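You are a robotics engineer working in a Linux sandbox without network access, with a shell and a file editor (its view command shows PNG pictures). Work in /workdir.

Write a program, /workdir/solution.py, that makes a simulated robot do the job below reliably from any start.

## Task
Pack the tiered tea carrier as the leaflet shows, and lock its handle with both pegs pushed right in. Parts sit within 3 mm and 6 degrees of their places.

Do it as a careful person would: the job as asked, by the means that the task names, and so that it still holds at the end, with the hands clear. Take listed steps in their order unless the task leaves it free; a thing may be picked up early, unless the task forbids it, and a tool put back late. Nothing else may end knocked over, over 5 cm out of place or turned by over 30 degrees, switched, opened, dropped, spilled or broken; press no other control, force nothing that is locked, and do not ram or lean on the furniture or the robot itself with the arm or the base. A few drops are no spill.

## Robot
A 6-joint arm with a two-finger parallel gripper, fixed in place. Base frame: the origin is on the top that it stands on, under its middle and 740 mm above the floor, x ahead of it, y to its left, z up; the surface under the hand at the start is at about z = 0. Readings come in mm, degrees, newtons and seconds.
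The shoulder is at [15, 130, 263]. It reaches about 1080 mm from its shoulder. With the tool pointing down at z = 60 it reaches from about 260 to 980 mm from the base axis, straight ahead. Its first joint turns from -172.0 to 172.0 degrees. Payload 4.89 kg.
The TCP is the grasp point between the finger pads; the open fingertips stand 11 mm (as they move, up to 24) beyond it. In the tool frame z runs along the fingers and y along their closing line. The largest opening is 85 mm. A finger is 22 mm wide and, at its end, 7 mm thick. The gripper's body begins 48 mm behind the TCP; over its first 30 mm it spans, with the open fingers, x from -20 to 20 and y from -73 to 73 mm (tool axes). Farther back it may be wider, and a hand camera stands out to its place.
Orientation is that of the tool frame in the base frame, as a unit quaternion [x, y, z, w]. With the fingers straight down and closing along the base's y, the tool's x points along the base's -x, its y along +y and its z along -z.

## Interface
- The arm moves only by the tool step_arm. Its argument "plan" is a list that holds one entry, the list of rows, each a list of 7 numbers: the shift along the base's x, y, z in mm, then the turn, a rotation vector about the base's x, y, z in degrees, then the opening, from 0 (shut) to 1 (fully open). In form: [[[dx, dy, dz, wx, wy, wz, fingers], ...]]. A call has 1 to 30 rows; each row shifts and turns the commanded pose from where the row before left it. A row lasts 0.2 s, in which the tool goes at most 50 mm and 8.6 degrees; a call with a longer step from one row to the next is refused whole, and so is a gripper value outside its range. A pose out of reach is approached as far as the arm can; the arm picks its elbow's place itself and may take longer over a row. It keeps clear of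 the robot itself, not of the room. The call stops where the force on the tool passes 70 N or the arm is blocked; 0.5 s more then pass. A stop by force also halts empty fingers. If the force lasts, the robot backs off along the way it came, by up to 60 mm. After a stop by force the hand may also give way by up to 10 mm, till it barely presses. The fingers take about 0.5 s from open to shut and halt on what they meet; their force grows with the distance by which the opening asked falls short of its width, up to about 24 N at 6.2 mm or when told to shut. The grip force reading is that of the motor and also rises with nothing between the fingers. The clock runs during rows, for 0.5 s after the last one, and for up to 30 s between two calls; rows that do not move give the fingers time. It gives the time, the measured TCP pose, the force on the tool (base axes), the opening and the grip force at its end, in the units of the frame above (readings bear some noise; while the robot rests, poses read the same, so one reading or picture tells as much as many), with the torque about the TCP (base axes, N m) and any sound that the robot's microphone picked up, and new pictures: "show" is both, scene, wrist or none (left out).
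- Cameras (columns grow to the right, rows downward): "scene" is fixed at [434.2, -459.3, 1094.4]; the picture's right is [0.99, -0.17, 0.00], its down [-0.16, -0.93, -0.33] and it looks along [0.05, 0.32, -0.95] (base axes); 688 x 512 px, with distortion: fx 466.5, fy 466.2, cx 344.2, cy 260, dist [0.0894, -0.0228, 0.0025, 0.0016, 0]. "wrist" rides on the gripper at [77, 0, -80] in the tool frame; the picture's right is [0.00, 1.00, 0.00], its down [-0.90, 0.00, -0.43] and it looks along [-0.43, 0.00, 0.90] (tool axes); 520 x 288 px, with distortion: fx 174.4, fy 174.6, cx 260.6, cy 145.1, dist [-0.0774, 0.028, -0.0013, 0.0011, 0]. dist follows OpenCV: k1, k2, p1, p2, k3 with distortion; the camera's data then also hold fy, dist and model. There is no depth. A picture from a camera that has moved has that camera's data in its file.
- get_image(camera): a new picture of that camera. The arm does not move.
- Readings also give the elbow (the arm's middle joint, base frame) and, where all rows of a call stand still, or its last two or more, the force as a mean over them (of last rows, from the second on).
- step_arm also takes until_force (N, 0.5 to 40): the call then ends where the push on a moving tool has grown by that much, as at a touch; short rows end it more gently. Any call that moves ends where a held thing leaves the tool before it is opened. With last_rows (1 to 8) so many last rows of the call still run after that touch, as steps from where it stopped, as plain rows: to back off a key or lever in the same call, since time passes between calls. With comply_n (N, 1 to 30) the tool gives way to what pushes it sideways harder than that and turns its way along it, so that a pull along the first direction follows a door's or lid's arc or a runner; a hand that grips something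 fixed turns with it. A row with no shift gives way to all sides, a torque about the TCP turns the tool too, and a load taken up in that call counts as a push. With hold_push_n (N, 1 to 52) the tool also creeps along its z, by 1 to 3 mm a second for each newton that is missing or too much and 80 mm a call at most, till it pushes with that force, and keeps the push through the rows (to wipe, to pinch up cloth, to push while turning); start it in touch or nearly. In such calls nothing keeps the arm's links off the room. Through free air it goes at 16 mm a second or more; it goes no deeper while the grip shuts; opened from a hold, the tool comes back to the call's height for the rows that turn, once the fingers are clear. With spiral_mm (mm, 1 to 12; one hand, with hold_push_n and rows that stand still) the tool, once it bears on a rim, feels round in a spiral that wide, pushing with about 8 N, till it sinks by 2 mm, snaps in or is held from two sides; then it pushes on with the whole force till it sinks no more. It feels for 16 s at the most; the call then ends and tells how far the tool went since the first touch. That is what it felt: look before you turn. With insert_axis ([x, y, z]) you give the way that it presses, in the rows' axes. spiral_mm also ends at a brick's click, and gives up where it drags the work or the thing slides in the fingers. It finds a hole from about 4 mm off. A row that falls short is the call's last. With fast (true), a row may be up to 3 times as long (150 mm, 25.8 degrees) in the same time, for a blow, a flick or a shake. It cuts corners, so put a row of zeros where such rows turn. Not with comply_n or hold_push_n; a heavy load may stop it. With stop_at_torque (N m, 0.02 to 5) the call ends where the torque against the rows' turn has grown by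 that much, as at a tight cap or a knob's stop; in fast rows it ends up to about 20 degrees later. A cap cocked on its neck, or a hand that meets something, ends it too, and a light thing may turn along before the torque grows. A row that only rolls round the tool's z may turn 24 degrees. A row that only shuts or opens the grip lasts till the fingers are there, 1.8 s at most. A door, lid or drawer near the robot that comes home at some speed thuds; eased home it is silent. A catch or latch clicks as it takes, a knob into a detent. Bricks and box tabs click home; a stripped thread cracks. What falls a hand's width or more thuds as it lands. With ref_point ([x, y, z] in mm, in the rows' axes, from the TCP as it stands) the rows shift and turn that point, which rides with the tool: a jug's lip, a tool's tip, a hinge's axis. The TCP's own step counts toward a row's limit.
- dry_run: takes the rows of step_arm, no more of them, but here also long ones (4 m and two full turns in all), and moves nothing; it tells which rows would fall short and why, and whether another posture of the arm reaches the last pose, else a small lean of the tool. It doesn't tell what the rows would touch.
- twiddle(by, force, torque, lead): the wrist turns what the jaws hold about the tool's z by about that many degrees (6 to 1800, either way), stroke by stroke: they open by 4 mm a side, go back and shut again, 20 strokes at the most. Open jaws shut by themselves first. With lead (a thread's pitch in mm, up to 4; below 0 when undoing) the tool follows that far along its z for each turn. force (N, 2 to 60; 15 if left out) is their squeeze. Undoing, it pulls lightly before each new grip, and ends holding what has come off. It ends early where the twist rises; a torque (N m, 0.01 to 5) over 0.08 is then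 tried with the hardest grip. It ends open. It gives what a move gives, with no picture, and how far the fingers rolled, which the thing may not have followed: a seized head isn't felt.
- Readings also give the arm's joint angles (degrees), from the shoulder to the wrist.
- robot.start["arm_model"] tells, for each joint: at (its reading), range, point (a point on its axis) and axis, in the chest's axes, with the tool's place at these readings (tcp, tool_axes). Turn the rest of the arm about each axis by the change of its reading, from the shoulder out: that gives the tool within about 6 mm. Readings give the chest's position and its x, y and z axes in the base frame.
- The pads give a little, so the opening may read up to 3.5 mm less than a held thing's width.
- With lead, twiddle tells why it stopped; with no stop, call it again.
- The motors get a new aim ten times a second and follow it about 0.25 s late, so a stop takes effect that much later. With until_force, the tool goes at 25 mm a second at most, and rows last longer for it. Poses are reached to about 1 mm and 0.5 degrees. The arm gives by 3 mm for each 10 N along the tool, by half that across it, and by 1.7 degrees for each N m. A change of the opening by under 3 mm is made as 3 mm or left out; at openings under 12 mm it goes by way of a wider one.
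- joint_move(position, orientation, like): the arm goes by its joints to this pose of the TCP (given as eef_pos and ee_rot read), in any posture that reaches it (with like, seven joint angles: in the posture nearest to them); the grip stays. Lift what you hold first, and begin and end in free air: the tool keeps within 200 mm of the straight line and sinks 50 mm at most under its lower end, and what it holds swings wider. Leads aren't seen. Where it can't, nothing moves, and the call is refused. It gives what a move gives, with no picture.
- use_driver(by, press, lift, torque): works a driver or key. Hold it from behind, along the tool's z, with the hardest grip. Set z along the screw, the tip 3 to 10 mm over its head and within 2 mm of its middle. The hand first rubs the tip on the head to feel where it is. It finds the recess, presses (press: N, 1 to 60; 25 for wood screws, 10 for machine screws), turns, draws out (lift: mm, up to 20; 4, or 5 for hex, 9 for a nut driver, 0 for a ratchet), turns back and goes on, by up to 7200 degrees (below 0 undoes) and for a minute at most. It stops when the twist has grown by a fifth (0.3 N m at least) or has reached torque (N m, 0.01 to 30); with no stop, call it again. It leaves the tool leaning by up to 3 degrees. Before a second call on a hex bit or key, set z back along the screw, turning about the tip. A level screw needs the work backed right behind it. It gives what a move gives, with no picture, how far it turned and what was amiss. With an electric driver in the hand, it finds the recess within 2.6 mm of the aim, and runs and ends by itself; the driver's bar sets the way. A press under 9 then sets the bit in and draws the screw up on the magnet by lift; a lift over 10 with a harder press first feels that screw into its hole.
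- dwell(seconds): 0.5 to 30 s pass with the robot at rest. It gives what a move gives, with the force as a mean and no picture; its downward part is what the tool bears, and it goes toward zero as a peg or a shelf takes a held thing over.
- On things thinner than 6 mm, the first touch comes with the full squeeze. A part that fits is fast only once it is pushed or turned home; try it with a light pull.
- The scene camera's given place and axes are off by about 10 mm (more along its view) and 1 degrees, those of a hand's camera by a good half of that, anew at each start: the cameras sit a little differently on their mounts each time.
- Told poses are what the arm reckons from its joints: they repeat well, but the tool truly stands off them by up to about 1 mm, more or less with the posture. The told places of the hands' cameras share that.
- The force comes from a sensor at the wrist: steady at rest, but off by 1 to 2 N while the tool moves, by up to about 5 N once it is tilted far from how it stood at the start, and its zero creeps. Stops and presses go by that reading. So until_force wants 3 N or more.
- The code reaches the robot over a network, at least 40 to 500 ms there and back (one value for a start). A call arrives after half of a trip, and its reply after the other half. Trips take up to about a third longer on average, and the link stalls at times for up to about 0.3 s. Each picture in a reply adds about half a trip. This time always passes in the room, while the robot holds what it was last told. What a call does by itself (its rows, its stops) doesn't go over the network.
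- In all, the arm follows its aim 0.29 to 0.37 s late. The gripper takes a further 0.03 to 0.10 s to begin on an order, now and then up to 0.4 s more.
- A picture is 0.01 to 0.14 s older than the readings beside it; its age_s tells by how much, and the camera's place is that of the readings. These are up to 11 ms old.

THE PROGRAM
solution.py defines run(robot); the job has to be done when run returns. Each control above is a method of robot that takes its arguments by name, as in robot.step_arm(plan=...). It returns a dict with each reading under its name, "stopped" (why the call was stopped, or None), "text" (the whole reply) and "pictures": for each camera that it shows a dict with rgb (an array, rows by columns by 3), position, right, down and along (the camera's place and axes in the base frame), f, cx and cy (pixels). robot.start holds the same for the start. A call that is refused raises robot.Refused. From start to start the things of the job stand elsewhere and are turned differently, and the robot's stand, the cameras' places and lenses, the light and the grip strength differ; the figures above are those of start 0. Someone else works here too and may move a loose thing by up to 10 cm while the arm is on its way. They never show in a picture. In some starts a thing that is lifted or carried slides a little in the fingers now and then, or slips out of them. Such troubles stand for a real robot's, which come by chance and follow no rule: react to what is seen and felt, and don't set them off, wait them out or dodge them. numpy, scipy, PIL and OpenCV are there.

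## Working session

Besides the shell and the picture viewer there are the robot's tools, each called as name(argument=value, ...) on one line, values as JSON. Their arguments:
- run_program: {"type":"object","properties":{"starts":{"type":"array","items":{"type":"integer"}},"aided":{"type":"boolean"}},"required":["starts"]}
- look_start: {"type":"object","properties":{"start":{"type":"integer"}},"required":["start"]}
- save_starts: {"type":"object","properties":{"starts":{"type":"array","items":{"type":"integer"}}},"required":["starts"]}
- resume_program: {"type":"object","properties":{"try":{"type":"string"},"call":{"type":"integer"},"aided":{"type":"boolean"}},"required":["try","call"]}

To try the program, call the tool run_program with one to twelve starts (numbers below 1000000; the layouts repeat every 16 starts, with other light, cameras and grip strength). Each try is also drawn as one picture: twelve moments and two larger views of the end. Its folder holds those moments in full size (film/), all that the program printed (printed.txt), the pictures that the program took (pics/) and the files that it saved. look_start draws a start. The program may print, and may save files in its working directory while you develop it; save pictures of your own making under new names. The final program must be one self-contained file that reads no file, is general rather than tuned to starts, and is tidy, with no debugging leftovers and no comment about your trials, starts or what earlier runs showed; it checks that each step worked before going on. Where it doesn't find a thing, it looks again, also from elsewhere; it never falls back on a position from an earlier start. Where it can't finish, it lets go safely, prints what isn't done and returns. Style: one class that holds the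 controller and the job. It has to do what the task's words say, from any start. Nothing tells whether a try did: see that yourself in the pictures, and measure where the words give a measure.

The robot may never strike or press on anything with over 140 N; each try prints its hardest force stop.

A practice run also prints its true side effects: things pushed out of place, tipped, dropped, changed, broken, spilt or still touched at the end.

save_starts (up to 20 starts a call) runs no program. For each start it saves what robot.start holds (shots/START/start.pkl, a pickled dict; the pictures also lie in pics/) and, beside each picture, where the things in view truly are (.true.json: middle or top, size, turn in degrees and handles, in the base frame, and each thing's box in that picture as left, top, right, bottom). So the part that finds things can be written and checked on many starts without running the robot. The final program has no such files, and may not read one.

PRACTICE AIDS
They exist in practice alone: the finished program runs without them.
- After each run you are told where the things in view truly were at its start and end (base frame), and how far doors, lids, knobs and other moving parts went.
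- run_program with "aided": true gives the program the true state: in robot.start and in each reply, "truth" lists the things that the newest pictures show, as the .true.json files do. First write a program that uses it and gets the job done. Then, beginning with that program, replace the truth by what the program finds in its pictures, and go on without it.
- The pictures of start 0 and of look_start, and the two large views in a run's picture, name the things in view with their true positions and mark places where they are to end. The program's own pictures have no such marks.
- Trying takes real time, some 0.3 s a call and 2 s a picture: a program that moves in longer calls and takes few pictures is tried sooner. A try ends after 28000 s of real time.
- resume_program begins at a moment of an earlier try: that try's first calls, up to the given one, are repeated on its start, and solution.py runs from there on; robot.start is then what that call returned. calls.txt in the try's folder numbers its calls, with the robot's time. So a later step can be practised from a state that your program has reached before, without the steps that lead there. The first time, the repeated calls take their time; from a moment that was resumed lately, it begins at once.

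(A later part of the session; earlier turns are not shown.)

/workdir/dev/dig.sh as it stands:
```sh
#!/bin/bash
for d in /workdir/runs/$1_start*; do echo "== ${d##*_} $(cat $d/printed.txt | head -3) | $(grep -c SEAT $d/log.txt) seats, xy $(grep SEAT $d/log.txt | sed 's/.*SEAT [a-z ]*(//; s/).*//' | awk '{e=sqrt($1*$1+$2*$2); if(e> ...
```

run_program(starts=[890911,130001,141002,152003,163004,174005,185006,196007,207008,218009,229010,240011])

```text
start 890911: the program ran to its end; ended at 721 s after 285 calls; force stops 0; side effects: none; picture: runs/052_start890911/film.png
truly, at the start (base frame, mm): carrier frame middle [434.0, 299.0, 84.0], turned -34.0 degrees; caddy tier middle [197.0, 303.0, 26.0], turned -3.0 degrees; yellow tea caddy middle [163.0, 418.0, 17.0], turned 12.0 degrees; cup tier middle [202.0, 102.0, 26.0], turned -10.0 degrees; tasting cup middle [600.0, 36.0, 17.0], turned 164.0 degrees; tasting cup middle [949.0, 107.0, 17.0], turned 38.0 degrees; tasting cup middle [538.0, 443.0, 17.0], turned 176.0 degrees; carrier lid middle [737.0, 256.0, 16.0], turned -162.0 degrees; carrier handle middle [428.0, 46.0, 26.0], turned 2.0 degrees; locking peg middle [590.0, 199.0, 10.0], turned -137.0 degrees; locking peg middle [844.0, 102.0, 10.0], turned 151.0 degrees
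truly, at the end (base frame, mm): carrier frame middle [434.0, 299.0, 84.0], turned -33.0 degrees; caddy tier middle [434.0, 299.0, 39.0], turned 146.0 degrees; cup tier middle [434.0, 299.0, 85.0], turned 146.0 degrees; carrier lid middle [434.0, 300.0, 121.0], turned -34.0 degrees; carrier handle middle [434.0, 300.0, 165.0], turned -33.0 degrees; locking peg middle [508.0, 250.0, 161.0], turned -33.0 degrees; locking peg middle [360.0, 347.0, 161.0], turned 147.0 degrees; tea carrier leaflet middle [616.0, 593.0, 133.0], turned -3.0 degrees

start 130001: the program ran to its end; ended at 679 s after 237 calls; force stops 0; side effects: none; picture: runs/052_start130001/film.png
truly, at the start (base frame, mm): carrier frame middle [527.0, 391.0, 84.0], turned 30.0 degrees; caddy tier middle [240.0, 387.0, 26.0], turned 86.0 degrees; yellow tea caddy middle [30.0, 341.0, 17.0], turned -3.0 degrees; cup tier middle [157.0, 185.0, 26.0], turned -25.0 degrees; tasting cup middle [773.0, 337.0, 17.0], turned -111.0 degrees; tasting cup middle [925.0, 361.0, 17.0], turned -128.0 degrees; tasting cup middle [825.0, 417.0, 17.0], turned 147.0 degrees; carrier lid middle [689.0, 97.0, 16.0], turned -67.0 degrees; carrier handle middle [420.0, 154.0, 26.0], turned -149.0 degrees; locking peg middle [704.0, 324.0, 10.0], turned -111.0 degrees; locking peg middle [710.0, 247.0, 10.0], turned -103.0 degrees
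truly, at the end (base frame, mm): carrier frame middle [528.0, 392.0, 84.0], turned 30.0 degrees; caddy tier middle [529.0, 392.0, 39.0], turned 30.0 degrees; cup tier middle [529.0, 393.0, 85.0], turned 30.0 degrees; carrier lid middle [529.0, 393.0, 121.0], turned -150.0 degrees; carrier handle middle [528.0, 391.0, 165.0], turned -150.0 degrees; locking peg middle [451.0, 348.0, 161.0], turned -150.0 degrees; locking peg middle [605.0, 436.0, 161.0], turned 30.0 degrees; tea carrier leaflet middle [716.0, 623.0, 133.0], turned 4.0 degrees

start 141002: the program ran to its end; ended at 659 s after 242 calls; force stops 0; side effects: none; picture: runs/052_start141002/film.png
truly, at the start (base frame, mm): carrier frame middle [657.0, 384.0, 84.0], turned 85.0 degrees; caddy tier middle [303.0, 432.0, 26.0], turned -130.0 degrees; yellow tea caddy middle [33.0, 354.0, 17.0], turned 132.0 degrees; cup tier middle [206.0, 172.0, 26.0], turned -25.0 degrees; tasting cup middle [871.0, 12.0, 17.0], turned 20.0 degrees; tasting cup middle [853.0, 318.0, 17.0], turned -140.0 degrees; tasting cup middle [910.0, 200.0, 17.0], turned -65.0 degrees; carrier lid middle [671.0, 36.0, 16.0], turned -162.0 degrees; carrier handle middle [479.0, 149.0, 26.0], turned 76.0 degrees; locking peg middle [635.0, 178.0, 10.0], turned -100.0 degrees; locking peg middle [791.0, 281.0, 10.0], turned 59.0 degrees
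truly, at the end (base frame, mm): carrier frame middle [657.0, 384.0, 84.0], turned 85.0 degrees; caddy tier middle [657.0, 383.0, 39.0], turned -95.0 degrees; cup tier middle [657.0, 384.0, 85.0], turned 85.0 degrees; carrier lid middle [656.0, 383.0, 121.0], turned 85.0 degrees; carrier handle middle [657.0, 384.0, 165.0], turned 85.0 degrees; locking peg middle [650.0, 295.0, 161.0], turned -95.0 degrees; locking peg middle [665.0, 472.0, 161.0], turned 85.0 degrees; tea carrier leaflet middle [749.0, 611.0, 133.0], turned 1.0 degrees

start 152003: the program ran to its end; ended at 705 s after 237 calls; force stops 0; side effects: none; picture: runs/052_start152003/film.png
truly, at the start (base frame, mm): carrier frame middle [483.0, 305.0, 84.0], turned 133.0 degrees; caddy tier middle [251.0, 415.0, 26.0], turned -170.0 degrees; green tea caddy middle [-31.0, 213.0, 17.0], turned -30.0 degrees; yellow tea caddy middle [6.0, 314.0, 17.0], turned -121.0 degrees; cup tier middle [237.0, 195.0, 26.0], turned -30.0 degrees; tasting cup middle [677.0, 466.0, 17.0], turned 163.0 degrees; tasting cup middle [893.0, 194.0, 17.0], turned -128.0 degrees; tasting cup middle [686.0, 56.0, 17.0], turned 2.0 degrees; carrier lid middle [902.0, 412.0, 16.0], turned 141.0 degrees; carrier handle middle [524.0, 101.0, 26.0], turned -5.0 degrees; locking peg middle [719.0, 378.0, 10.0], turned -27.0 degrees; locking peg middle [813.0, 231.0, 10.0], turned 99.0 degrees
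truly, at the end (base frame, mm): carrier frame middle [482.0, 305.0, 84.0], turned 133.0 degrees; caddy tier middle [482.0, 305.0, 39.0], turned 134.0 degrees; cup tier middle [482.0, 305.0, 85.0], turned -47.0 degrees; carrier lid middle [483.0, 305.0, 121.0], turned -46.0 degrees; carrier handle middle [482.0, 305.0, 165.0], turned 133.0 degrees; locking peg middle [543.0, 241.0, 161.0], turned -47.0 degrees; locking peg middle [421.0, 369.0, 161.0], turned 133.0 degrees

start 163004: the program ran to its end; ended at 633 s after 264 calls; force stops 0; side effects: none; picture: runs/052_start163004/film.png
truly, at the start (base frame, mm): carrier frame middle [428.0, -41.0, 84.0], turned -26.0 degrees; caddy tier middle [473.0, 290.0, 26.0], turned -118.0 degrees; green tea caddy middle [129.0, 190.0, 17.0], turned -134.0 degrees; yellow tea caddy middle [262.0, 321.0, 17.0], turned 43.0 degrees; cup tier middle [256.0, 94.0, 26.0], turned -32.0 degrees; tasting cup middle [636.0, -320.0, 17.0], turned 27.0 degrees; tasting cup middle [791.0, -181.0, 17.0], turned -87.0 degrees; tasting cup middle [802.0, -339.0, 17.0], turned -3.0 degrees; carrier lid middle [647.0, -101.0, 16.0], turned 49.0 degrees; carrier handle middle [298.0, -189.0, 26.0], turned -14.0 degrees; locking peg middle [422.0, -270.0, 10.0], turned 56.0 degrees; locking peg middle [698.0, -238.0, 10.0], turned 156.0 degrees; tea carrier leaflet middle [851.0, 7.0, 133.0], turned -48.0 degrees
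truly, at the end (base frame, mm): carrier frame middle [432.0, -43.0, 84.0], turned -27.0 degrees; caddy tier middle [432.0, -43.0, 39.0], turned 154.0 degrees; cup tier middle [432.0, -43.0, 85.0], turned -27.0 degrees; carrier lid middle [432.0, -43.0, 121.0], turned -27.0 degrees; carrier handle middle [431.0, -43.0, 165.0], turned -26.0 degrees; locking peg middle [511.0, -82.0, 161.0], turned -27.0 degrees; locking peg middle [352.0, -4.0, 161.0], turned 153.0 degrees

start 174005: the program ran to its end; ended at 760 s after 269 calls; force stops 0; side effects: none; picture: runs/052_start174005/film.png
truly, at the start (base frame, mm): carrier frame middle [587.0, -134.0, 84.0], turned 56.0 degrees; caddy tier middle [526.0, 83.0, 26.0], turned -37.0 degrees; green tea caddy middle [398.0, 180.0, 17.0], turned 97.0 degrees; yellow tea caddy middle [317.0, 111.0, 17.0], turned -75.0 degrees; cup tier middle [318.0, -71.0, 26.0], turned -45.0 degrees; tasting cup middle [794.0, -316.0, 17.0], turned -103.0 degrees; tasting cup middle [826.0, -513.0, 17.0], turned -115.0 degrees; tasting cup middle [941.0, -426.0, 17.0], turned -158.0 degrees; carrier lid middle [623.0, -417.0, 16.0], turned 148.0 degrees; carrier handle middle [353.0, -367.0, 26.0], turned 145.0 degrees; locking peg middle [516.0, -289.0, 10.0], turned 34.0 degrees; locking peg middle [672.0, -300.0, 10.0], turned 138.0 degrees
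truly, at the end (base frame, mm): carrier frame middle [586.0, -136.0, 84.0], turned 56.0 degrees; caddy tier middle [586.0, -136.0, 39.0], turned -124.0 degrees; cup tier middle [586.0, -136.0, 85.0], turned 56.0 degrees; carrier lid middle [586.0, -137.0, 121.0], turned -124.0 degrees; carrier handle middle [587.0, -136.0, 165.0], turned 56.0 degrees; locking peg middle [537.0, -210.0, 161.0], turned -124.0 degrees; locking peg middle [635.0, -62.0, 161.0], turned 56.0 degrees

start 185006: the program ran to its end; ended at 797 s after 257 calls; force stops 0; side effects: none; picture: runs/052_start185006/film.png
truly, at the start (base frame, mm): carrier frame middle [514.0, 9.0, 84.0], turned -160.0 degrees; caddy tier middle [400.0, 208.0, 26.0], turned -9.0 degrees; green tea caddy middle [241.0, -113.0, 17.0], turned -2.0 degrees; yellow tea caddy middle [228.0, 290.0, 17.0], turned 164.0 degrees; cup tier middle [231.0, 77.0, 26.0], turned -51.0 degrees; tasting cup middle [816.0, -241.0, 17.0], turned -61.0 degrees; tasting cup middle [705.0, -436.0, 17.0], turned -153.0 degrees; tasting cup middle [842.0, -436.0, 17.0], turned 40.0 degrees; carrier lid middle [660.0, -127.0, 16.0], turned -158.0 degrees; carrier handle middle [329.0, -205.0, 26.0], turned 38.0 degrees; locking peg middle [412.0, -312.0, 10.0], turned 104.0 degrees; locking peg middle [566.0, -401.0, 10.0], turned -167.0 degrees
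truly, at the end (base frame, mm): carrier frame middle [514.0, 9.0, 84.0], turned -160.0 degrees; caddy tier middle [513.0, 9.0, 39.0], turned 20.0 degrees; cup tier middle [513.0, 10.0, 85.0], turned 20.0 degrees; carrier lid middle [513.0, 10.0, 121.0], turned -160.0 degrees; carrier handle middle [514.0, 9.0, 165.0], turned -160.0 degrees; locking peg middle [431.0, -21.0, 161.0], turned -160.0 degrees; locking peg middle [597.0, 40.0, 161.0], turned 20.0 degrees; tea carrier leaflet middle [930.0, -56.0, 133.0], turned -42.0 degrees

start 196007: the program ran to its end; ended at 633 s after 234 calls; force stops 0; side effects: none; picture: runs/052_start196007/film.png
truly, at the start (base frame, mm): carrier frame middle [454.0, -368.0, 84.0], turned -161.0 degrees; caddy tier middle [466.0, -166.0, 26.0], turned -82.0 degrees; green tea caddy middle [2.0, -381.0, 17.0], turned 154.0 degrees; yellow tea caddy middle [326.0, -173.0, 17.0], turned 177.0 degrees; cup tier middle [212.0, -228.0, 26.0], turned -87.0 degrees; tasting cup middle [296.0, -954.0, 17.0], turned 171.0 degrees; tasting cup middle [105.0, -877.0, 17.0], turned -33.0 degrees; tasting cup middle [12.0, -676.0, 17.0], turned 92.0 degrees; carrier lid middle [318.0, -625.0, 16.0], turned -7.0 degrees; carrier handle middle [118.0, -459.0, 26.0], turned -111.0 degrees; locking peg middle [244.0, -510.0, 10.0], turned 120.0 degrees; locking peg middle [285.0, -738.0, 10.0], turned 83.0 degrees
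truly, at the end (base frame, mm): carrier frame middle [455.0, -368.0, 84.0], turned -161.0 degrees; caddy tier middle [455.0, -368.0, 39.0], turned 19.0 degrees; cup tier middle [455.0, -368.0, 85.0], turned 19.0 degrees; carrier lid middle [455.0, -368.0, 121.0], turned 19.0 degrees; carrier handle middle [455.0, -368.0, 165.0], turned -161.0 degrees; locking peg middle [371.0, -397.0, 161.0], turned -161.0 degrees; locking peg middle [538.0, -339.0, 161.0], turned 19.0 degrees

start 207008: the program ran to its end; ended at 712 s after 242 calls; force stops 0; side effects: none; picture: runs/052_start207008/film.png
truly, at the start (base frame, mm): carrier frame middle [523.0, -25.0, 84.0], turned 46.0 degrees; caddy tier middle [413.0, 185.0, 26.0], turned -90.0 degrees; green tea caddy middle [337.0, -29.0, 17.0], turned -76.0 degrees; yellow tea caddy middle [260.0, 300.0, 17.0], turned 5.0 degrees; cup tier middle [218.0, 104.0, 26.0], turned -40.0 degrees; tasting cup middle [729.0, -485.0, 17.0], turned 174.0 degrees; tasting cup middle [691.0, -370.0, 17.0], turned -95.0 degrees; tasting cup middle [798.0, -224.0, 17.0], turned 94.0 degrees; carrier lid middle [719.0, -125.0, 16.0], turned 136.0 degrees; carrier handle middle [317.0, -134.0, 26.0], turned 133.0 degrees; locking peg middle [458.0, -195.0, 10.0], turned 52.0 degrees; locking peg middle [533.0, -196.0, 10.0], turned -171.0 degrees
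truly, at the end (base frame, mm): carrier frame middle [522.0, -26.0, 84.0], turned 46.0 degrees; caddy tier middle [522.0, -26.0, 39.0], turned -134.0 degrees; cup tier middle [522.0, -26.0, 85.0], turned -134.0 degrees; carrier lid middle [522.0, -26.0, 121.0], turned 46.0 degrees; carrier handle middle [522.0, -25.0, 165.0], turned 46.0 degrees; locking peg middle [461.0, -89.0, 161.0], turned -134.0 degrees; locking peg middle [584.0, 38.0, 161.0], turned 46.0 degrees; tea carrier leaflet middle [850.0, 45.0, 133.0], turned -49.0 degrees

start 218009: the program ran to its end; ended at 708 s after 242 calls; force stops 0; side effects: none; picture: runs/052_start218009/film.png
truly, at the start (base frame, mm): carrier frame middle [701.0, -173.0, 84.0], turned -54.0 degrees; caddy tier middle [566.0, 44.0, 26.0], turned -12.0 degrees; green tea caddy middle [289.0, 133.0, 17.0], turned -165.0 degrees; yellow tea caddy middle [422.0, 186.0, 17.0], turned 63.0 degrees; cup tier middle [249.0, -52.0, 26.0], turned -27.0 degrees; tasting cup middle [500.0, -305.0, 17.0], turned 56.0 degrees; tasting cup middle [913.0, -482.0, 17.0], turned 102.0 degrees; tasting cup middle [548.0, -468.0, 17.0], turned 17.0 degrees; carrier lid middle [828.0, -355.0, 16.0], turned -124.0 degrees; carrier handle middle [376.0, -377.0, 26.0], turned 151.0 degrees; locking peg middle [550.0, -189.0, 10.0], turned -132.0 degrees; locking peg middle [653.0, -470.0, 10.0], turned 22.0 degrees
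truly, at the end (base frame, mm): carrier frame middle [701.0, -173.0, 84.0], turned -54.0 degrees; caddy tier middle [701.0, -173.0, 39.0], turned -54.0 degrees; cup tier middle [700.0, -173.0, 85.0], turned 126.0 degrees; carrier lid middle [700.0, -173.0, 121.0], turned 126.0 degrees; carrier handle middle [701.0, -174.0, 165.0], turned -54.0 degrees; locking peg middle [753.0, -245.0, 161.0], turned -54.0 degrees; locking peg middle [648.0, -102.0, 161.0], turned 126.0 degrees; tea carrier leaflet middle [950.0, -112.0, 133.0], turned -43.0 degrees

start 229010: the program ran to its end; ended at 738 s after 243 calls; force stops 0; side effects: none; picture: runs/052_start229010/film.png
truly, at the start (base frame, mm): carrier frame middle [526.0, -50.0, 84.0], turned 37.0 degrees; caddy tier middle [454.0, 126.0, 26.0], turned -149.0 degrees; green tea caddy middle [168.0, 248.0, 17.0], turned 143.0 degrees; yellow tea caddy middle [416.0, 263.0, 17.0], turned -148.0 degrees; cup tier middle [234.0, -16.0, 26.0], turned -41.0 degrees; tasting cup middle [624.0, -353.0, 17.0], turned 40.0 degrees; tasting cup middle [749.0, -434.0, 17.0], turned 125.0 degrees; tasting cup middle [804.0, -327.0, 17.0], turned 40.0 degrees; carrier lid middle [755.0, -155.0, 16.0], turned -118.0 degrees; carrier handle middle [460.0, -197.0, 26.0], turned -50.0 degrees; locking peg middle [583.0, -157.0, 10.0], turned 28.0 degrees; locking peg middle [644.0, -276.0, 10.0], turned -114.0 degrees
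truly, at the end (base frame, mm): carrier frame middle [527.0, -49.0, 84.0], turned 37.0 degrees; caddy tier middle [528.0, -49.0, 39.0], turned 37.0 degrees; cup tier middle [528.0, -49.0, 85.0], turned -143.0 degrees; carrier lid middle [528.0, -49.0, 121.0], turned -143.0 degrees; carrier handle middle [528.0, -49.0, 165.0], turned -143.0 degrees; locking peg middle [457.0, -102.0, 161.0], turned -143.0 degrees; locking peg middle [598.0, 4.0, 161.0], turned 37.0 degrees; tea carrier leaflet middle [909.0, -5.0, 133.0], turned -45.0 degrees

start 240011: the program ran to its end; ended at 682 s after 237 calls; force stops 0; side effects: none; picture: runs/052_start240011/film.png
truly, at the start (base frame, mm): carrier frame middle [378.0, 370.0, 84.0], turned 98.0 degrees; caddy tier middle [150.0, 360.0, 26.0], turned 2.0 degrees; green tea caddy middle [-45.0, 277.0, 17.0], turned 85.0 degrees; yellow tea caddy middle [301.0, 548.0, 17.0], turned 138.0 degrees; cup tier middle [124.0, 194.0, 26.0], turned 17.0 degrees; tasting cup middle [557.0, -19.0, 17.0], turned -173.0 degrees; tasting cup middle [871.0, 255.0, 17.0], turned 61.0 degrees; tasting cup middle [508.0, 236.0, 17.0], turned 177.0 degrees; carrier lid middle [808.0, 412.0, 16.0], turned -103.0 degrees; carrier handle middle [366.0, 101.0, 26.0], turned 126.0 degrees; locking peg middle [573.0, 265.0, 10.0], turned 178.0 degrees; locking peg middle [645.0, 353.0, 10.0], turned -30.0 degrees
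truly, at the end (base frame, mm): carrier frame middle [378.0, 370.0, 84.0], turned 98.0 degrees; caddy tier middle [377.0, 371.0, 39.0], turned 98.0 degrees; cup tier middle [377.0, 370.0, 85.0], turned 98.0 degrees; carrier lid middle [378.0, 370.0, 121.0], turned 98.0 degrees; carrier handle middle [378.0, 371.0, 165.0], turned -81.0 degrees; locking peg middle [391.0, 283.0, 161.0], turned -82.0 degrees; locking peg middle [364.0, 458.0, 161.0], turned 98.0 degrees; tea carrier leaflet middle [647.0, 638.0, 133.0], turned -1.0 degrees
```

```bash
cd /workdir; dev/dig.sh 052; grep -n "carrier (" runs/052_start890911/log.txt | head -8; grep -n "carrier (" runs/052_start163004/log.txt | awk '{print}' | head -40
```

```text
== start130001  | 9 seats, xy 2.1 z 1.3 | 12.5 0.5 14.3 0.1  | 
== start141002  | 9 seats, xy 1.7 z 0.3 | 14.9 0.6 14.1 0.5  | 
== start152003  | 9 seats, xy 1.4 z 0.3 | 15.1 0.4 13.5 0.4  | 
== start163004  | 9 seats, xy 1.3 z 0.9 | 15.1 0.1 14.3 1.2 -0.0  | [50]  the green caddy slipped;
== start174005  | 9 seats, xy 1.1 z 0.9 | 16.2 0.8 13.9 0.1  | [184]  the handle has slid too far in the fingers;
== start185006  | 10 seats, xy 2.7 z 2.0 | 15.2 0.9 14.0 0.2  | [162]  the cup doesn't sit right;
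== start196007  | 9 seats, xy 1.3 z 0.3 | 15.3 0.9 14.7 0.4  | 
== start207008  | 9 seats, xy 0.5 z 0.5 | 15.2 0.3 13.2 0.3  | 
== start218009  | 9 seats, xy 1.3 z 0.8 | 13.4 0.1 15.1 -0.3  | 
== start229010  | 9 seats, xy 1.2 z 0.4 | 14.6 0.3 14.5 0.3  | 
== start240011  | 9 seats, xy 1.3 z 0.1 | 13.3 -0.1 13.1 -0.5  | 
== start890911  | 9 seats, xy 1.3 z 0.4 | 14.5 1.2 1.0 14.5 -0.1  | [52]  the green caddy slipped;[180]  the lid slipped;
11:[34]  carrier (-0.4 -0.1 -0.0)(-0.0 -0.0 -0.0) True 0.81/51
12:[38]  carrier (-0.4 -0.2 -0.0)(0.0 -0.0 -0.0) True 0.84/46
14:[43]  carrier (0.1 0.3 0.0)(-0.0 -0.0 0.1) True 0.83/96
28:[76]  carrier (0.2 0.0 -0.2)(-0.0 0.0 -0.2) True 0.96/118
29:[80]  carrier (-0.0 -0.0 -0.1)(-0.0 0.0 0.1) True 0.92/129
31:[85]  carrier (0.1 0.1 -0.1)(-0.0 -0.0 -0.0) True 0.96/165
37:[93]  carrier (0.2 -0.1 -0.1)(0.0 -0.0 0.0) True 0.91/114
38:[97]  carrier (-0.8 -0.0 0.0)(0.0 0.0 -0.1) True 0.68/107
11:[31]  carrier (-0.2 -0.0 -0.0)(0.0 -0.0 -0.0) False 0.57/4
12:[33]  carrier (0.2 -0.2 -0.2)(0.0 -0.0 -0.1) True 0.89/135
13:[37]  carrier (-0.2 -0.5 0.0)(0.0 -0.0 0.4) True 0.84/42
15:[42]  carrier (-0.2 0.3 0.1)(-0.0 -0.0 -0.3) True 0.90/92
30:[77]  carrier (0.4 0.5 -0.0)(-0.0 0.0 0.1) True 0.93/114
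31:[81]  carrier (0.3 -0.2 0.2)(0.0 0.0 -0.1) True 0.86/77
33:[86]  carrier (0.0 0.1 -0.0)(-0.0 0.0 0.1) True 0.95/176
39:[94]  carrier (-0.4 0.1 -0.0)(0.0 0.0 -0.1) True 0.94/146
40:[98]  carrier (-0.2 -0.4 0.3)(0.0 -0.0 -0.0) True 0.92/145
42:[103]  carrier (0.3 0.0 -0.0)(0.0 0.0 -0.1) True 0.92/198
48:[111]  carrier (0.0 0.0 -0.0)(0.0 0.0 0.0) False 0.00/0
50:[113]  carrier (-0.1 0.2 -0.0)(0.0 0.0 0.1) True 0.90/243
52:[116]  carrier (-0.2 0.7 -0.1)(0.0 0.0 -0.2) False 0.73/33
54:[121]  carrier (-0.4 -0.8 -0.1)(0.0 -0.0 0.1) True 0.96/79
60:[129]  carrier (0.4 0.2 0.0)(-0.0 0.0 -0.0) True 0.96/179
61:[132]  carrier (-0.4 -0.3 0.1)(0.0 0.0 -0.1) True 0.88/100
63:[137]  carrier (0.1 0.2 -0.0)(0.0 -0.0 0.2) True 0.92/196
69:[145]  carrier (0.6 0.0 -0.2)(0.0 0.0 -0.1) True 0.94/109
70:[148]  carrier (-0.3 -0.4 0.3)(0.0 -0.0 0.1) True 0.74/116
72:[153]  carrier (0.2 0.2 -0.1)(0.0 -0.0 -0.0) True 0.93/141
78:[162]  carrier (-0.2 0.3 -0.1)(0.0 -0.0 0.0) True 0.86/117
79:[165]  carrier (-0.3 -0.5 -0.5)(0.0 -0.0 -0.0) True 0.74/197
81:[170]  carrier (0.4 0.2 -0.1)(0.0 -0.0 -0.0) True 0.85/250
87:[178]  carrier (0.2 0.0 0.0)(0.0 0.0 -0.0) False 0.50/3
88:[180]  carrier (-0.1 0.6 -0.2)(0.0 0.0 0.1) True 0.75/181
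90:[183]  carrier (0.1 -0.6 0.0)(0.0 0.0 -0.2) False 0.76/16
92:[188]  carrier (0.0 0.1 0.2)(0.0 0.0 0.0) True 0.92/46
98:[196]  carrier (-0.2 0.3 -0.1)(-0.0 -0.0 -0.1) True 0.69/61
99:[199]  carrier (0.2 -0.1 -0.1)(0.0 -0.0 0.0) True 0.75/69
101:[204]  carrier (-0.6 0.3 -0.1)(-0.0 -0.0 -0.1) True 0.85/99
107:[212]  carrier (-0.2 -0.3 -0.1)(0.0 -0.0 0.6) True 0.83/122
108:[215]  carrier (0.0 -0.1 -0.1)(0.0 -0.0 0.1) True 0.77/119
111:[222]  carrier (-0.0 0.2 -0.1)(0.0 -0.0 -0.2) True 0.80/174
113:[229]  carrier (0.4 -0.1 0.0)(0.0 0.0 -0.1) True 0.72/184
119:[238]  carrier (-0.7 0.1 0.1)(-0.0 0.0 -0.2) True 0.86/143
120:[241]  carrier (0.0 -0.2 0.0)(-0.0 -0.0 -0.0) True 0.82/133
123:[248]  carrier (-0.1 0.2 0.0)(-0.0 -0.0 0.0) True 0.84/314
125:[255]  carrier (-1.3 -0.1 -0.1)(-0.0 -0.0 -0.1) True 0.82/338
127:[262]  carrier (-2.6 0.1 -0.1)(-0.0 -0.0 0.0) True 0.85/368
```

```bash
cd /workdir; grep -n -B12 -A12 "TROUBLE" runs/052_start185006/log.txt | cut -c1-150; grep SEAT runs/052_start185006/log.txt; grep SEAT runs/052_start130001/log.txt
```

```text
63-[142]  at (0.2 -0.1 -1.2) F (0.7 0.1 0.8) stop
64-[145]  carrier (-0.1 -0.1 -0.3)(-0.0 -0.0 -0.0) True 0.87/196
65-[145]  SEAT cup (0.7 -0.3 -0.4)(0.3 -0.3 -0.0) 0.87
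66-[146] GRASP cup 40 ('(-29 897 37 -140 -8 -0)', 1) cpu 0.3 t 482.0
67-[147]  track cup True (-0.4 2.2 0.0) 0.81
68-[148]  track cup True (-0.1 0.1 -0.0) 0.86
69-[150]  closed 38.4
70-[154]  carrier (-0.4 -0.1 0.1)(0.0 0.0 -0.0) True 0.78/107
71-[157]  carrier (-0.2 0.1 0.4)(0.0 0.0 -0.4) True 0.63/199
72-[159]  at (-0.3 -0.7 -4.9) F (0.4 -0.3 0.1) stop
73-[162]  carrier (-0.0 -0.1 -0.0)(0.0 -0.0 0.3) True 0.85/250
74-[162]  SEAT cup (-2.7 -0.3 -4.3)(0.3 -0.4 -0.6) 0.74
75:[162] TROUBLE the cup doesn't sit right
76-[166]  track lid True (1.3 -0.0 0.2) 0.59
77-[168]  track cup True (1.6 0.8 0.0) False
78-[168]  carrier (0.1 0.0 -0.0)(0.0 0.0 -0.1) True 0.79/162
79-[168]  SEAT cup (-1.0 -0.1 -1.5)(0.1 -0.3 0.0) 0.90
80-[169] GRASP lid 20 ('(-12 612 40 22 -8 0)', 1) cpu 0.1 t 549.3
81-[170]  track lid True (-0.8 -0.9 0.2) 0.56
82-[171]  track lid True (0.0 -0.1 -0.1) 0.66
83-[173]  closed 20.0 (-0.0 -0.2 -0.3) 0.86/58
84-[176]  carrier (0.5 -0.1 0.0)(0.0 0.0 -0.0) False 0.76/7
85-[178]  carrier (-0.8 0.3 -0.1)(0.0 -0.0 -0.2) True 0.70/211
86-[181]  carrier (0.9 -0.3 0.0)(0.0 0.0 -0.0) False 0.71/10
87-[183]  at (-0.0 0.0 -0.1) F (0.6 -0.3 0.2) stop
[49]  SEAT caddy tier (-0.4 0.1 0.2)(-0.3 0.1 0.1) 0.94
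[67]  SEAT green caddy (0.9 -0.4 -0.1)(0.0 0.1 0.0) 0.95
[85]  SEAT yellow caddy (0.2 -0.1 -0.6)(-0.1 -0.1 0.0) 0.94
[112]  SEAT cup tier (-0.7 1.0 -0.2)(-0.2 -0.4 0.2) 0.92
[128]  SEAT cup (0.7 0.3 -1.3)(0.1 0.2 0.3) 0.86
[145]  SEAT cup (0.7 -0.3 -0.4)(0.3 -0.3 -0.0) 0.87
[162]  SEAT cup (-2.7 -0.3 -4.3)(0.3 -0.4 -0.6) 0.74
[168]  SEAT cup (-1.0 -0.1 -1.5)(0.1 -0.3 0.0) 0.90
[186]  SEAT lid (-0.5 0.3 -0.7)(-0.2 -0.2 -0.5) 0.86
[203]  SEAT handle (-0.8 0.5 2.0)(0.2 -1.1 0.1) 0.88
[42]  SEAT caddy tier (-0.1 0.2 -0.4)(-0.1 -0.2 -0.1) 0.93
[61]  SEAT green caddy (0.2 -0.1 -1.8)(-0.1 -0.1 -0.0) 0.94
[80]  SEAT yellow caddy (-0.1 -0.3 -1.1)(0.3 -0.5 -0.0) 0.92
[99]  SEAT cup tier (0.6 0.8 -0.1)(0.2 -0.1 0.6) 0.98
[115]  SEAT cup (-0.0 -0.0 -0.8)(-0.2 -0.9 0.0) 0.95
[131]  SEAT cup (0.6 -0.0 -0.7)(0.1 -0.5 -0.0) 0.95
[147]  SEAT cup (-1.8 1.1 -3.1)(-0.3 0.2 -0.2) 0.91
[165]  SEAT lid (-0.9 -0.3 -0.6)(0.1 -0.3 -0.2) 0.97
[184]  SEAT handle (0.2 0.9 1.3)(0.9 -0.9 0.1) 0.85
```

```bash
cd /workdir; python3 - <<'E'
import glob,re,math
n=0
for d in sorted(glob.glob('runs/0[45]*_start*')):
    try: L=open(d+'/log.txt').read().splitlines()
    except: continue
    n+=1; ev=[]
    for l in L:
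        m=re.match(r'\[(\d+)\]  track (.*) (True|False) (\((\S+) (\S+) (\S+)\)|False)',l)
        if m and m[3]=='False':
            ev.append((int(m[1]),m[2],round(math.hypot(float(m[5]),float(m[6]))) if m[5] else None))
        m=re.match(r'\[(\d+)\]  carrier \((\S+) (\S+) ',l)
        if m and math.hypot(float(m[2]),float(m[3]))>6: ev.append((int(m[1]),'carrier',round(math.hypot(float(m[2]),float(m[3])))))
    tr=[l for l in L if 'TROUBLE' in l]
    if ev: print(d[5:],ev[:6],len(tr), tr[:1])
print(n)
E
```

```text
044_start66 [(188, 'peg False', None)] 0 []
044_start69 [(33, 'carrier', 68), (52, 'green caddy False', None)] 1 ['[33] TROUBLE the carrier has been moved']
044_start72 [(57, 'cup tier False', None), (74, 'green caddy', 55), (87, 'cup tier False', None)] 2 ['[52] TROUBLE the green caddy slipped out of the fingers']
044_start73 [(140, 'cup False', None)] 1 ["[113] TROUBLE the cup doesn't sit right"]
044_start74 [(65, 'yellow caddy', 68), (68, 'yellow caddy', 32)] 0 []
045_start77 [(55, 'cup tier False', None)] 2 ['[50] TROUBLE the green caddy slipped out of the fingers']
045_start80 [(66, 'yellow caddy', 97)] 1 ['[38] TROUBLE the caddy tier slipped out of the fingers']
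045_start81 [(46, 'green caddy False', None)] 2 ['[76] TROUBLE the yellow caddy slipped out of the fingers']
045_start82 [(254, 'peg False', None)] 4 ['[71] TROUBLE the yellow caddy slipped out of the fingers']
045_start85 [(225, 'peg False', None)] 3 ['[67] TROUBLE the yellow caddy slipped out of the fingers']
046_start88 [(28, 'caddy tier', 92)] 0 []
046_start89 [(100, 'carrier', 7), (116, 'carrier', 6), (197, 'handle', 54)] 1 ["[100] TROUBLE the cup tier doesn't sit right"]
046_start90 [(38, 'carrier', 86), (345, 'peg', 1)] 3 ['[33] TROUBLE the caddy tier slipped out of the fingers']
046_start91 [(48, 'green caddy', 65)] 0 []
047_start106 [(81, 'cup tier False', None)] 0 []
047_start108 [(35, 'carrier', 87), (164, 'cup tier False', None), (203, 'carrier', 7), (211, 'carrier', 7)] 4 ['[35] TROUBLE the carrier has been moved']
047_start111 [(49, 'green caddy False', None), (176, 'peg False', None)] 1 ['[171] TROUBLE the lid slipped out of the fingers']
048_start1008 [(203, 'peg', 59)] 0 []
048_start345674 [(178, 'cup', 59), (260, 'peg', 1)] 2 ['[70] TROUBLE the yellow caddy slipped out of the fingers']
048_start4035 [(28, 'caddy tier False', None)] 0 []
048_start456779 [(337, 'peg False', None), (382, 'peg False', None), (402, 'peg False', None)] 68 ['[214] TROUBLE the peg slipped out of the fingers']
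048_start70006 [(53, 'green caddy False', None), (86, 'yellow caddy', 72)] 11 ["[45] TROUBLE the caddy tier doesn't sit right"]
050_start100 [(37, 'carrier', 88), (170, 'cup tier', 16)] 15 ['[37] TROUBLE the carrier has been moved']
050_start103 [(189, 'cup tier', 20)] 14 ['[36] TROUBLE the arm was stopped (stopped in row 3: the force on the tool changed by as much as was asked; the commanded po']
051_start11200 [(47, 'green caddy False', None)] 0 []
051_start22401 [(170, 'handle False', None)] 0 []
051_start44803 [(85, 'cup tier', 91)] 0 []
051_start56004 [(100, 'cup', 62)] 0 []
051_start70006 [(48, 'green caddy False', None)] 3 ['[169] TROUBLE the lid slipped out of the fingers']
051_start890911 [(34, 'carrier', 99)] 11 ['[34] TROUBLE the carrier has been moved']
052_start185006 [(28, 'caddy tier False', None)] 1 ["[162] TROUBLE the cup doesn't sit right"]
052_start229010 [(48, 'green caddy', 73)] 0 []
91
```

run_program(starts=[251012,262013,273014,284015,295016,306017,317018,328019,339020,350021,361022,372023])

```text
start 251012: the program ran to its end; ended at 653 s after 238 calls; force stops 0; side effects: none; picture: runs/053_start251012/film.png
truly, at the start (base frame, mm): carrier frame middle [543.0, 62.0, 84.0], turned 145.0 degrees; caddy tier middle [351.0, 172.0, 26.0], turned -109.0 degrees; yellow tea caddy middle [196.0, 378.0, 17.0], turned -78.0 degrees; cup tier middle [248.0, -25.0, 26.0], turned -29.0 degrees; tasting cup middle [639.0, -411.0, 17.0], turned -139.0 degrees; tasting cup middle [766.0, -393.0, 17.0], turned -90.0 degrees; tasting cup middle [824.0, -341.0, 17.0], turned 43.0 degrees; carrier lid middle [685.0, -106.0, 16.0], turned 85.0 degrees; carrier handle middle [389.0, -279.0, 26.0], turned 127.0 degrees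; locking peg middle [554.0, -251.0, 10.0], turned 178.0 degrees; locking peg middle [617.0, -335.0, 10.0], turned -8.0 degrees
truly, at the end (base frame, mm): carrier frame middle [542.0, 63.0, 84.0], turned 145.0 degrees; caddy tier middle [542.0, 63.0, 39.0], turned 145.0 degrees; cup tier middle [543.0, 63.0, 85.0], turned -35.0 degrees; carrier lid middle [542.0, 63.0, 121.0], turned -35.0 degrees; carrier handle middle [542.0, 63.0, 165.0], turned 144.0 degrees; locking peg middle [614.0, 12.0, 161.0], turned -35.0 degrees; locking peg middle [470.0, 114.0, 161.0], turned 145.0 degrees

start 262013: the program ran to its end; ended at 747 s after 242 calls; force stops 0; side effects: none; picture: runs/053_start262013/film.png
truly, at the start (base frame, mm): carrier frame middle [467.0, -342.0, 84.0], turned -95.0 degrees; caddy tier middle [656.0, -527.0, 26.0], turned -60.0 degrees; green tea caddy middle [821.0, -413.0, 17.0], turned 68.0 degrees; yellow tea caddy middle [940.0, -292.0, 17.0], turned 61.0 degrees; cup tier middle [743.0, -191.0, 26.0], turned -171.0 degrees; tasting cup middle [350.0, -196.0, 17.0], turned 61.0 degrees; tasting cup middle [131.0, -292.0, 17.0], turned 116.0 degrees; tasting cup middle [249.0, -384.0, 17.0], turned -86.0 degrees; carrier lid middle [293.0, -59.0, 16.0], turned 179.0 degrees; carrier handle middle [509.0, -132.0, 26.0], turned 24.0 degrees; locking peg middle [359.0, -332.0, 10.0], turned 106.0 degrees; locking peg middle [269.0, -325.0, 10.0], turned 77.0 degrees
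truly, at the end (base frame, mm): carrier frame middle [467.0, -347.0, 84.0], turned -95.0 degrees; caddy tier middle [467.0, -347.0, 39.0], turned -95.0 degrees; cup tier middle [467.0, -347.0, 85.0], turned 84.0 degrees; carrier lid middle [467.0, -346.0, 121.0], turned -96.0 degrees; carrier handle middle [467.0, -347.0, 165.0], turned -95.0 degrees; locking peg middle [475.0, -259.0, 161.0], turned 85.0 degrees; locking peg middle [459.0, -435.0, 161.0], turned -95.0 degrees

start 273014: the program ran to its end; ended at 694 s after 242 calls; force stops 0; side effects: none; picture: runs/053_start273014/film.png
truly, at the start (base frame, mm): carrier frame middle [473.0, 367.0, 84.0], turned 83.0 degrees; caddy tier middle [244.0, 446.0, 26.0], turned -174.0 degrees; green tea caddy middle [124.0, 200.0, 17.0], turned 142.0 degrees; yellow tea caddy middle [67.0, 375.0, 17.0], turned -99.0 degrees; cup tier middle [279.0, 215.0, 26.0], turned -14.0 degrees; tasting cup middle [894.0, 280.0, 17.0], turned 61.0 degrees; tasting cup middle [949.0, 419.0, 17.0], turned 121.0 degrees; tasting cup middle [704.0, 191.0, 17.0], turned -18.0 degrees; carrier lid middle [736.0, 363.0, 16.0], turned -156.0 degrees; carrier handle middle [568.0, 154.0, 26.0], turned 137.0 degrees; locking peg middle [596.0, 396.0, 10.0], turned -76.0 degrees; locking peg middle [786.0, 241.0, 10.0], turned -86.0 degrees
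truly, at the end (base frame, mm): carrier frame middle [474.0, 370.0, 84.0], turned 83.0 degrees; caddy tier middle [474.0, 370.0, 39.0], turned -97.0 degrees; cup tier middle [474.0, 370.0, 85.0], turned 83.0 degrees; carrier lid middle [475.0, 370.0, 121.0], turned -97.0 degrees; carrier handle middle [474.0, 370.0, 165.0], turned -97.0 degrees; locking peg middle [463.0, 282.0, 161.0], turned -97.0 degrees; locking peg middle [485.0, 458.0, 161.0], turned 83.0 degrees; tea carrier leaflet middle [805.0, 638.0, 133.0], turned -5.0 degrees

start 284015: the program ran to its end; ended at 1111 s after 418 calls; force stops 0; side effects: none; picture: runs/053_start284015/film.png
truly, at the start (base frame, mm): carrier frame middle [434.0, 298.0, 84.0], turned -34.0 degrees; caddy tier middle [197.0, 303.0, 26.0], turned -3.0 degrees; green tea caddy middle [0.0, 160.0, 17.0], turned -102.0 degrees; yellow tea caddy middle [163.0, 418.0, 17.0], turned 12.0 degrees; cup tier middle [202.0, 102.0, 26.0], turned -10.0 degrees; tasting cup middle [600.0, 36.0, 17.0], turned 164.0 degrees; tasting cup middle [949.0, 106.0, 17.0], turned 38.0 degrees; tasting cup middle [538.0, 443.0, 17.0], turned 176.0 degrees; carrier lid middle [737.0, 256.0, 16.0], turned -162.0 degrees; carrier handle middle [428.0, 46.0, 26.0], turned 2.0 degrees; locking peg middle [590.0, 198.0, 10.0], turned -137.0 degrees; locking peg middle [844.0, 102.0, 10.0], turned 151.0 degrees
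truly, at the end (base frame, mm): carrier frame middle [433.0, 299.0, 84.0], turned -34.0 degrees; caddy tier middle [433.0, 299.0, 39.0], turned 146.0 degrees; cup tier middle [433.0, 299.0, 85.0], turned 146.0 degrees; carrier lid middle [433.0, 299.0, 121.0], turned -34.0 degrees; carrier handle middle [433.0, 300.0, 165.0], turned -33.0 degrees; locking peg middle [507.0, 250.0, 161.0], turned -34.0 degrees; locking peg middle [359.0, 348.0, 161.0], turned 147.0 degrees; tea carrier leaflet middle [616.0, 593.0, 133.0], turned -3.0 degrees

start 295016: the program ran to its end; ended at 651 s after 258 calls; force stops 0; side effects: none; picture: runs/053_start295016/film.png
truly, at the start (base frame, mm): carrier frame middle [497.0, 329.0, 84.0], turned -140.0 degrees; caddy tier middle [210.0, 520.0, 26.0], turned -119.0 degrees; green tea caddy middle [61.0, 342.0, 17.0], turned -7.0 degrees; yellow tea caddy middle [61.0, 465.0, 17.0], turned -73.0 degrees; cup tier middle [229.0, 228.0, 26.0], turned -23.0 degrees; tasting cup middle [812.0, 146.0, 17.0], turned -125.0 degrees; tasting cup middle [880.0, 295.0, 17.0], turned 162.0 degrees; tasting cup middle [563.0, 69.0, 17.0], turned -153.0 degrees; carrier lid middle [718.0, 331.0, 16.0], turned -93.0 degrees; carrier handle middle [391.0, 74.0, 26.0], turned 12.0 degrees; locking peg middle [624.0, 191.0, 10.0], turned -174.0 degrees; locking peg middle [736.0, 133.0, 10.0], turned -61.0 degrees
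truly, at the end (base frame, mm): carrier frame middle [497.0, 328.0, 84.0], turned -140.0 degrees; caddy tier middle [497.0, 328.0, 39.0], turned -140.0 degrees; cup tier middle [497.0, 328.0, 85.0], turned 40.0 degrees; carrier lid middle [497.0, 328.0, 121.0], turned -140.0 degrees; carrier handle middle [497.0, 329.0, 165.0], turned 39.0 degrees; locking peg middle [429.0, 272.0, 161.0], turned -140.0 degrees; locking peg middle [565.0, 385.0, 161.0], turned 40.0 degrees; tea carrier leaflet middle [629.0, 627.0, 133.0], turned -3.0 degrees

start 306017: the program ran to its end; ended at 636 s after 239 calls; force stops 0; side effects: none; picture: runs/053_start306017/film.png
truly, at the start (base frame, mm): carrier frame middle [527.0, 391.0, 84.0], turned 30.0 degrees; caddy tier middle [240.0, 387.0, 26.0], turned 86.0 degrees; green tea caddy middle [-42.0, 260.0, 17.0], turned 19.0 degrees; yellow tea caddy middle [30.0, 341.0, 17.0], turned -3.0 degrees; cup tier middle [157.0, 185.0, 26.0], turned -25.0 degrees; tasting cup middle [773.0, 337.0, 17.0], turned -111.0 degrees; tasting cup middle [925.0, 361.0, 17.0], turned -128.0 degrees; tasting cup middle [825.0, 417.0, 17.0], turned 147.0 degrees; carrier lid middle [689.0, 97.0, 16.0], turned -67.0 degrees; carrier handle middle [420.0, 154.0, 26.0], turned -149.0 degrees; locking peg middle [704.0, 324.0, 10.0], turned -111.0 degrees; locking peg middle [710.0, 247.0, 10.0], turned -103.0 degrees
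truly, at the end (base frame, mm): carrier frame middle [528.0, 392.0, 84.0], turned 30.0 degrees; caddy tier middle [529.0, 392.0, 39.0], turned 29.0 degrees; cup tier middle [529.0, 392.0, 85.0], turned 29.0 degrees; carrier lid middle [529.0, 392.0, 121.0], turned -150.0 degrees; carrier handle middle [528.0, 391.0, 165.0], turned -150.0 degrees; locking peg middle [452.0, 347.0, 161.0], turned -150.0 degrees; locking peg middle [605.0, 436.0, 161.0], turned 30.0 degrees; tea carrier leaflet middle [716.0, 623.0, 133.0], turned 4.0 degrees

start 317018: the program ran to its end; ended at 691 s after 236 calls; force stops 0; side effects: none; picture: runs/053_start317018/film.png
truly, at the start (base frame, mm): carrier frame middle [657.0, 384.0, 84.0], turned 85.0 degrees; caddy tier middle [303.0, 432.0, 26.0], turned -130.0 degrees; green tea caddy middle [-6.0, 252.0, 17.0], turned -24.0 degrees; yellow tea caddy middle [33.0, 354.0, 17.0], turned 132.0 degrees; cup tier middle [206.0, 172.0, 26.0], turned -25.0 degrees; tasting cup middle [871.0, 12.0, 17.0], turned 20.0 degrees; tasting cup middle [853.0, 318.0, 17.0], turned -140.0 degrees; tasting cup middle [910.0, 200.0, 17.0], turned -65.0 degrees; carrier lid middle [671.0, 36.0, 16.0], turned -162.0 degrees; carrier handle middle [479.0, 149.0, 26.0], turned 76.0 degrees; locking peg middle [635.0, 178.0, 10.0], turned -100.0 degrees; locking peg middle [791.0, 281.0, 10.0], turned 59.0 degrees
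truly, at the end (base frame, mm): carrier frame middle [658.0, 386.0, 84.0], turned 85.0 degrees; caddy tier middle [657.0, 386.0, 39.0], turned -95.0 degrees; cup tier middle [658.0, 386.0, 85.0], turned 86.0 degrees; carrier lid middle [658.0, 386.0, 121.0], turned -95.0 degrees; carrier handle middle [658.0, 386.0, 165.0], turned -95.0 degrees; locking peg middle [650.0, 297.0, 161.0], turned -95.0 degrees; locking peg middle [665.0, 474.0, 161.0], turned 85.0 degrees; tea carrier leaflet middle [749.0, 611.0, 133.0], turned 1.0 degrees

start 328019: the program ran to its end; ended at 684 s after 238 calls; force stops 0; side effects: none; picture: runs/053_start328019/film.png
truly, at the start (base frame, mm): carrier frame middle [483.0, 305.0, 84.0], turned 133.0 degrees; caddy tier middle [251.0, 415.0, 26.0], turned -170.0 degrees; green tea caddy middle [-31.0, 213.0, 17.0], turned -30.0 degrees; yellow tea caddy middle [6.0, 314.0, 17.0], turned -121.0 degrees; cup tier middle [237.0, 195.0, 26.0], turned -30.0 degrees; tasting cup middle [677.0, 466.0, 17.0], turned 163.0 degrees; tasting cup middle [893.0, 194.0, 17.0], turned -128.0 degrees; tasting cup middle [686.0, 56.0, 17.0], turned 2.0 degrees; carrier lid middle [902.0, 412.0, 16.0], turned 141.0 degrees; carrier handle middle [524.0, 101.0, 26.0], turned -5.0 degrees; locking peg middle [719.0, 378.0, 10.0], turned -27.0 degrees; locking peg middle [813.0, 231.0, 10.0], turned 99.0 degrees
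truly, at the end (base frame, mm): carrier frame middle [482.0, 306.0, 84.0], turned 133.0 degrees; caddy tier middle [482.0, 306.0, 39.0], turned 133.0 degrees; cup tier middle [482.0, 307.0, 85.0], turned -47.0 degrees; carrier lid middle [482.0, 307.0, 121.0], turned -47.0 degrees; carrier handle middle [482.0, 305.0, 165.0], turned -47.0 degrees; locking peg middle [543.0, 241.0, 161.0], turned -47.0 degrees; locking peg middle [421.0, 370.0, 161.0], turned 133.0 degrees

start 339020: the program ran to its end; ended at 634 s after 236 calls; force stops 0; side effects: none; picture: runs/053_start339020/film.png
truly, at the start (base frame, mm): carrier frame middle [428.0, -41.0, 84.0], turned -26.0 degrees; caddy tier middle [473.0, 290.0, 26.0], turned -118.0 degrees; green tea caddy middle [129.0, 190.0, 17.0], turned -134.0 degrees; yellow tea caddy middle [262.0, 321.0, 17.0], turned 43.0 degrees; cup tier middle [256.0, 94.0, 26.0], turned -32.0 degrees; tasting cup middle [636.0, -320.0, 17.0], turned 27.0 degrees; tasting cup middle [791.0, -181.0, 17.0], turned -87.0 degrees; tasting cup middle [802.0, -339.0, 17.0], turned -3.0 degrees; carrier lid middle [647.0, -101.0, 16.0], turned 49.0 degrees; carrier handle middle [298.0, -189.0, 26.0], turned -14.0 degrees; locking peg middle [422.0, -270.0, 10.0], turned 56.0 degrees; locking peg middle [698.0, -238.0, 10.0], turned 156.0 degrees; tea carrier leaflet middle [851.0, 7.0, 133.0], turned -48.0 degrees
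truly, at the end (base frame, mm): carrier frame middle [430.0, -42.0, 84.0], turned -27.0 degrees; caddy tier middle [430.0, -42.0, 39.0], turned 153.0 degrees; cup tier middle [430.0, -42.0, 85.0], turned -27.0 degrees; carrier lid middle [430.0, -42.0, 121.0], turned -27.0 degrees; carrier handle middle [429.0, -42.0, 165.0], turned -26.0 degrees; locking peg middle [509.0, -81.0, 161.0], turned -27.0 degrees; locking peg middle [350.0, -3.0, 161.0], turned 153.0 degrees

start 350021: the program ran to its end; ended at 1079 s after 392 calls; force stops 0; side effects: none; picture: runs/053_start350021/film.png
truly, at the start (base frame, mm): carrier frame middle [587.0, -135.0, 84.0], turned 56.0 degrees; caddy tier middle [526.0, 83.0, 26.0], turned -37.0 degrees; green tea caddy middle [398.0, 180.0, 17.0], turned 97.0 degrees; yellow tea caddy middle [317.0, 111.0, 17.0], turned -75.0 degrees; cup tier middle [318.0, -71.0, 26.0], turned -45.0 degrees; tasting cup middle [794.0, -316.0, 17.0], turned -103.0 degrees; tasting cup middle [826.0, -514.0, 17.0], turned -115.0 degrees; tasting cup middle [941.0, -427.0, 17.0], turned -158.0 degrees; carrier lid middle [623.0, -417.0, 16.0], turned 148.0 degrees; carrier handle middle [353.0, -367.0, 26.0], turned 145.0 degrees; locking peg middle [516.0, -289.0, 10.0], turned 34.0 degrees; locking peg middle [672.0, -300.0, 10.0], turned 138.0 degrees
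truly, at the end (base frame, mm): carrier frame middle [586.0, -136.0, 84.0], turned 56.0 degrees; caddy tier middle [586.0, -136.0, 39.0], turned -124.0 degrees; cup tier middle [586.0, -136.0, 85.0], turned 55.0 degrees; carrier lid middle [586.0, -136.0, 121.0], turned 55.0 degrees; carrier handle middle [586.0, -135.0, 165.0], turned -124.0 degrees; locking peg middle [536.0, -209.0, 161.0], turned -124.0 degrees; locking peg middle [635.0, -62.0, 161.0], turned 56.0 degrees

start 361022: the program ran to its end; ended at 678 s after 238 calls; force stops 0; side effects: none; picture: runs/053_start361022/film.png
truly, at the start (base frame, mm): carrier frame middle [514.0, 9.0, 84.0], turned -160.0 degrees; caddy tier middle [400.0, 208.0, 26.0], turned -9.0 degrees; green tea caddy middle [241.0, -113.0, 17.0], turned -2.0 degrees; yellow tea caddy middle [228.0, 290.0, 17.0], turned 164.0 degrees; cup tier middle [231.0, 77.0, 26.0], turned -51.0 degrees; tasting cup middle [816.0, -241.0, 17.0], turned -61.0 degrees; tasting cup middle [705.0, -436.0, 17.0], turned -153.0 degrees; tasting cup middle [842.0, -436.0, 17.0], turned 40.0 degrees; carrier lid middle [660.0, -127.0, 16.0], turned -158.0 degrees; carrier handle middle [329.0, -205.0, 26.0], turned 38.0 degrees; locking peg middle [412.0, -312.0, 10.0], turned 104.0 degrees; locking peg middle [566.0, -401.0, 10.0], turned -167.0 degrees
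truly, at the end (base frame, mm): carrier frame middle [516.0, 10.0, 84.0], turned -160.0 degrees; caddy tier middle [517.0, 10.0, 39.0], turned 20.0 degrees; cup tier middle [517.0, 10.0, 85.0], turned 20.0 degrees; carrier lid middle [517.0, 10.0, 121.0], turned -160.0 degrees; carrier handle middle [517.0, 10.0, 165.0], turned -160.0 degrees; locking peg middle [433.0, -20.0, 161.0], turned -160.0 degrees; locking peg middle [599.0, 41.0, 161.0], turned 20.0 degrees; tea carrier leaflet middle [930.0, -56.0, 133.0], turned -42.0 degrees

start 372023: the program ran to its end; ended at 668 s after 239 calls; force stops 0; side effects: none; picture: runs/053_start372023/film.png
truly, at the start (base frame, mm): carrier frame middle [454.0, -368.0, 84.0], turned -161.0 degrees; caddy tier middle [466.0, -166.0, 26.0], turned -82.0 degrees; green tea caddy middle [2.0, -381.0, 17.0], turned 154.0 degrees; yellow tea caddy middle [326.0, -173.0, 17.0], turned 177.0 degrees; cup tier middle [212.0, -228.0, 26.0], turned -87.0 degrees; tasting cup middle [296.0, -954.0, 17.0], turned 171.0 degrees; tasting cup middle [105.0, -877.0, 17.0], turned -33.0 degrees; tasting cup middle [12.0, -676.0, 17.0], turned 92.0 degrees; carrier lid middle [318.0, -625.0, 16.0], turned -7.0 degrees; carrier handle middle [118.0, -459.0, 26.0], turned -111.0 degrees; locking peg middle [244.0, -510.0, 10.0], turned 120.0 degrees; locking peg middle [285.0, -738.0, 10.0], turned 83.0 degrees
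truly, at the end (base frame, mm): carrier frame middle [454.0, -368.0, 84.0], turned -161.0 degrees; caddy tier middle [454.0, -368.0, 39.0], turned 19.0 degrees; cup tier middle [454.0, -368.0, 85.0], turned 19.0 degrees; carrier lid middle [454.0, -368.0, 121.0], turned 19.0 degrees; carrier handle middle [454.0, -368.0, 165.0], turned -161.0 degrees; locking peg middle [371.0, -397.0, 161.0], turned -161.0 degrees; locking peg middle [538.0, -338.0, 161.0], turned 19.0 degrees
```

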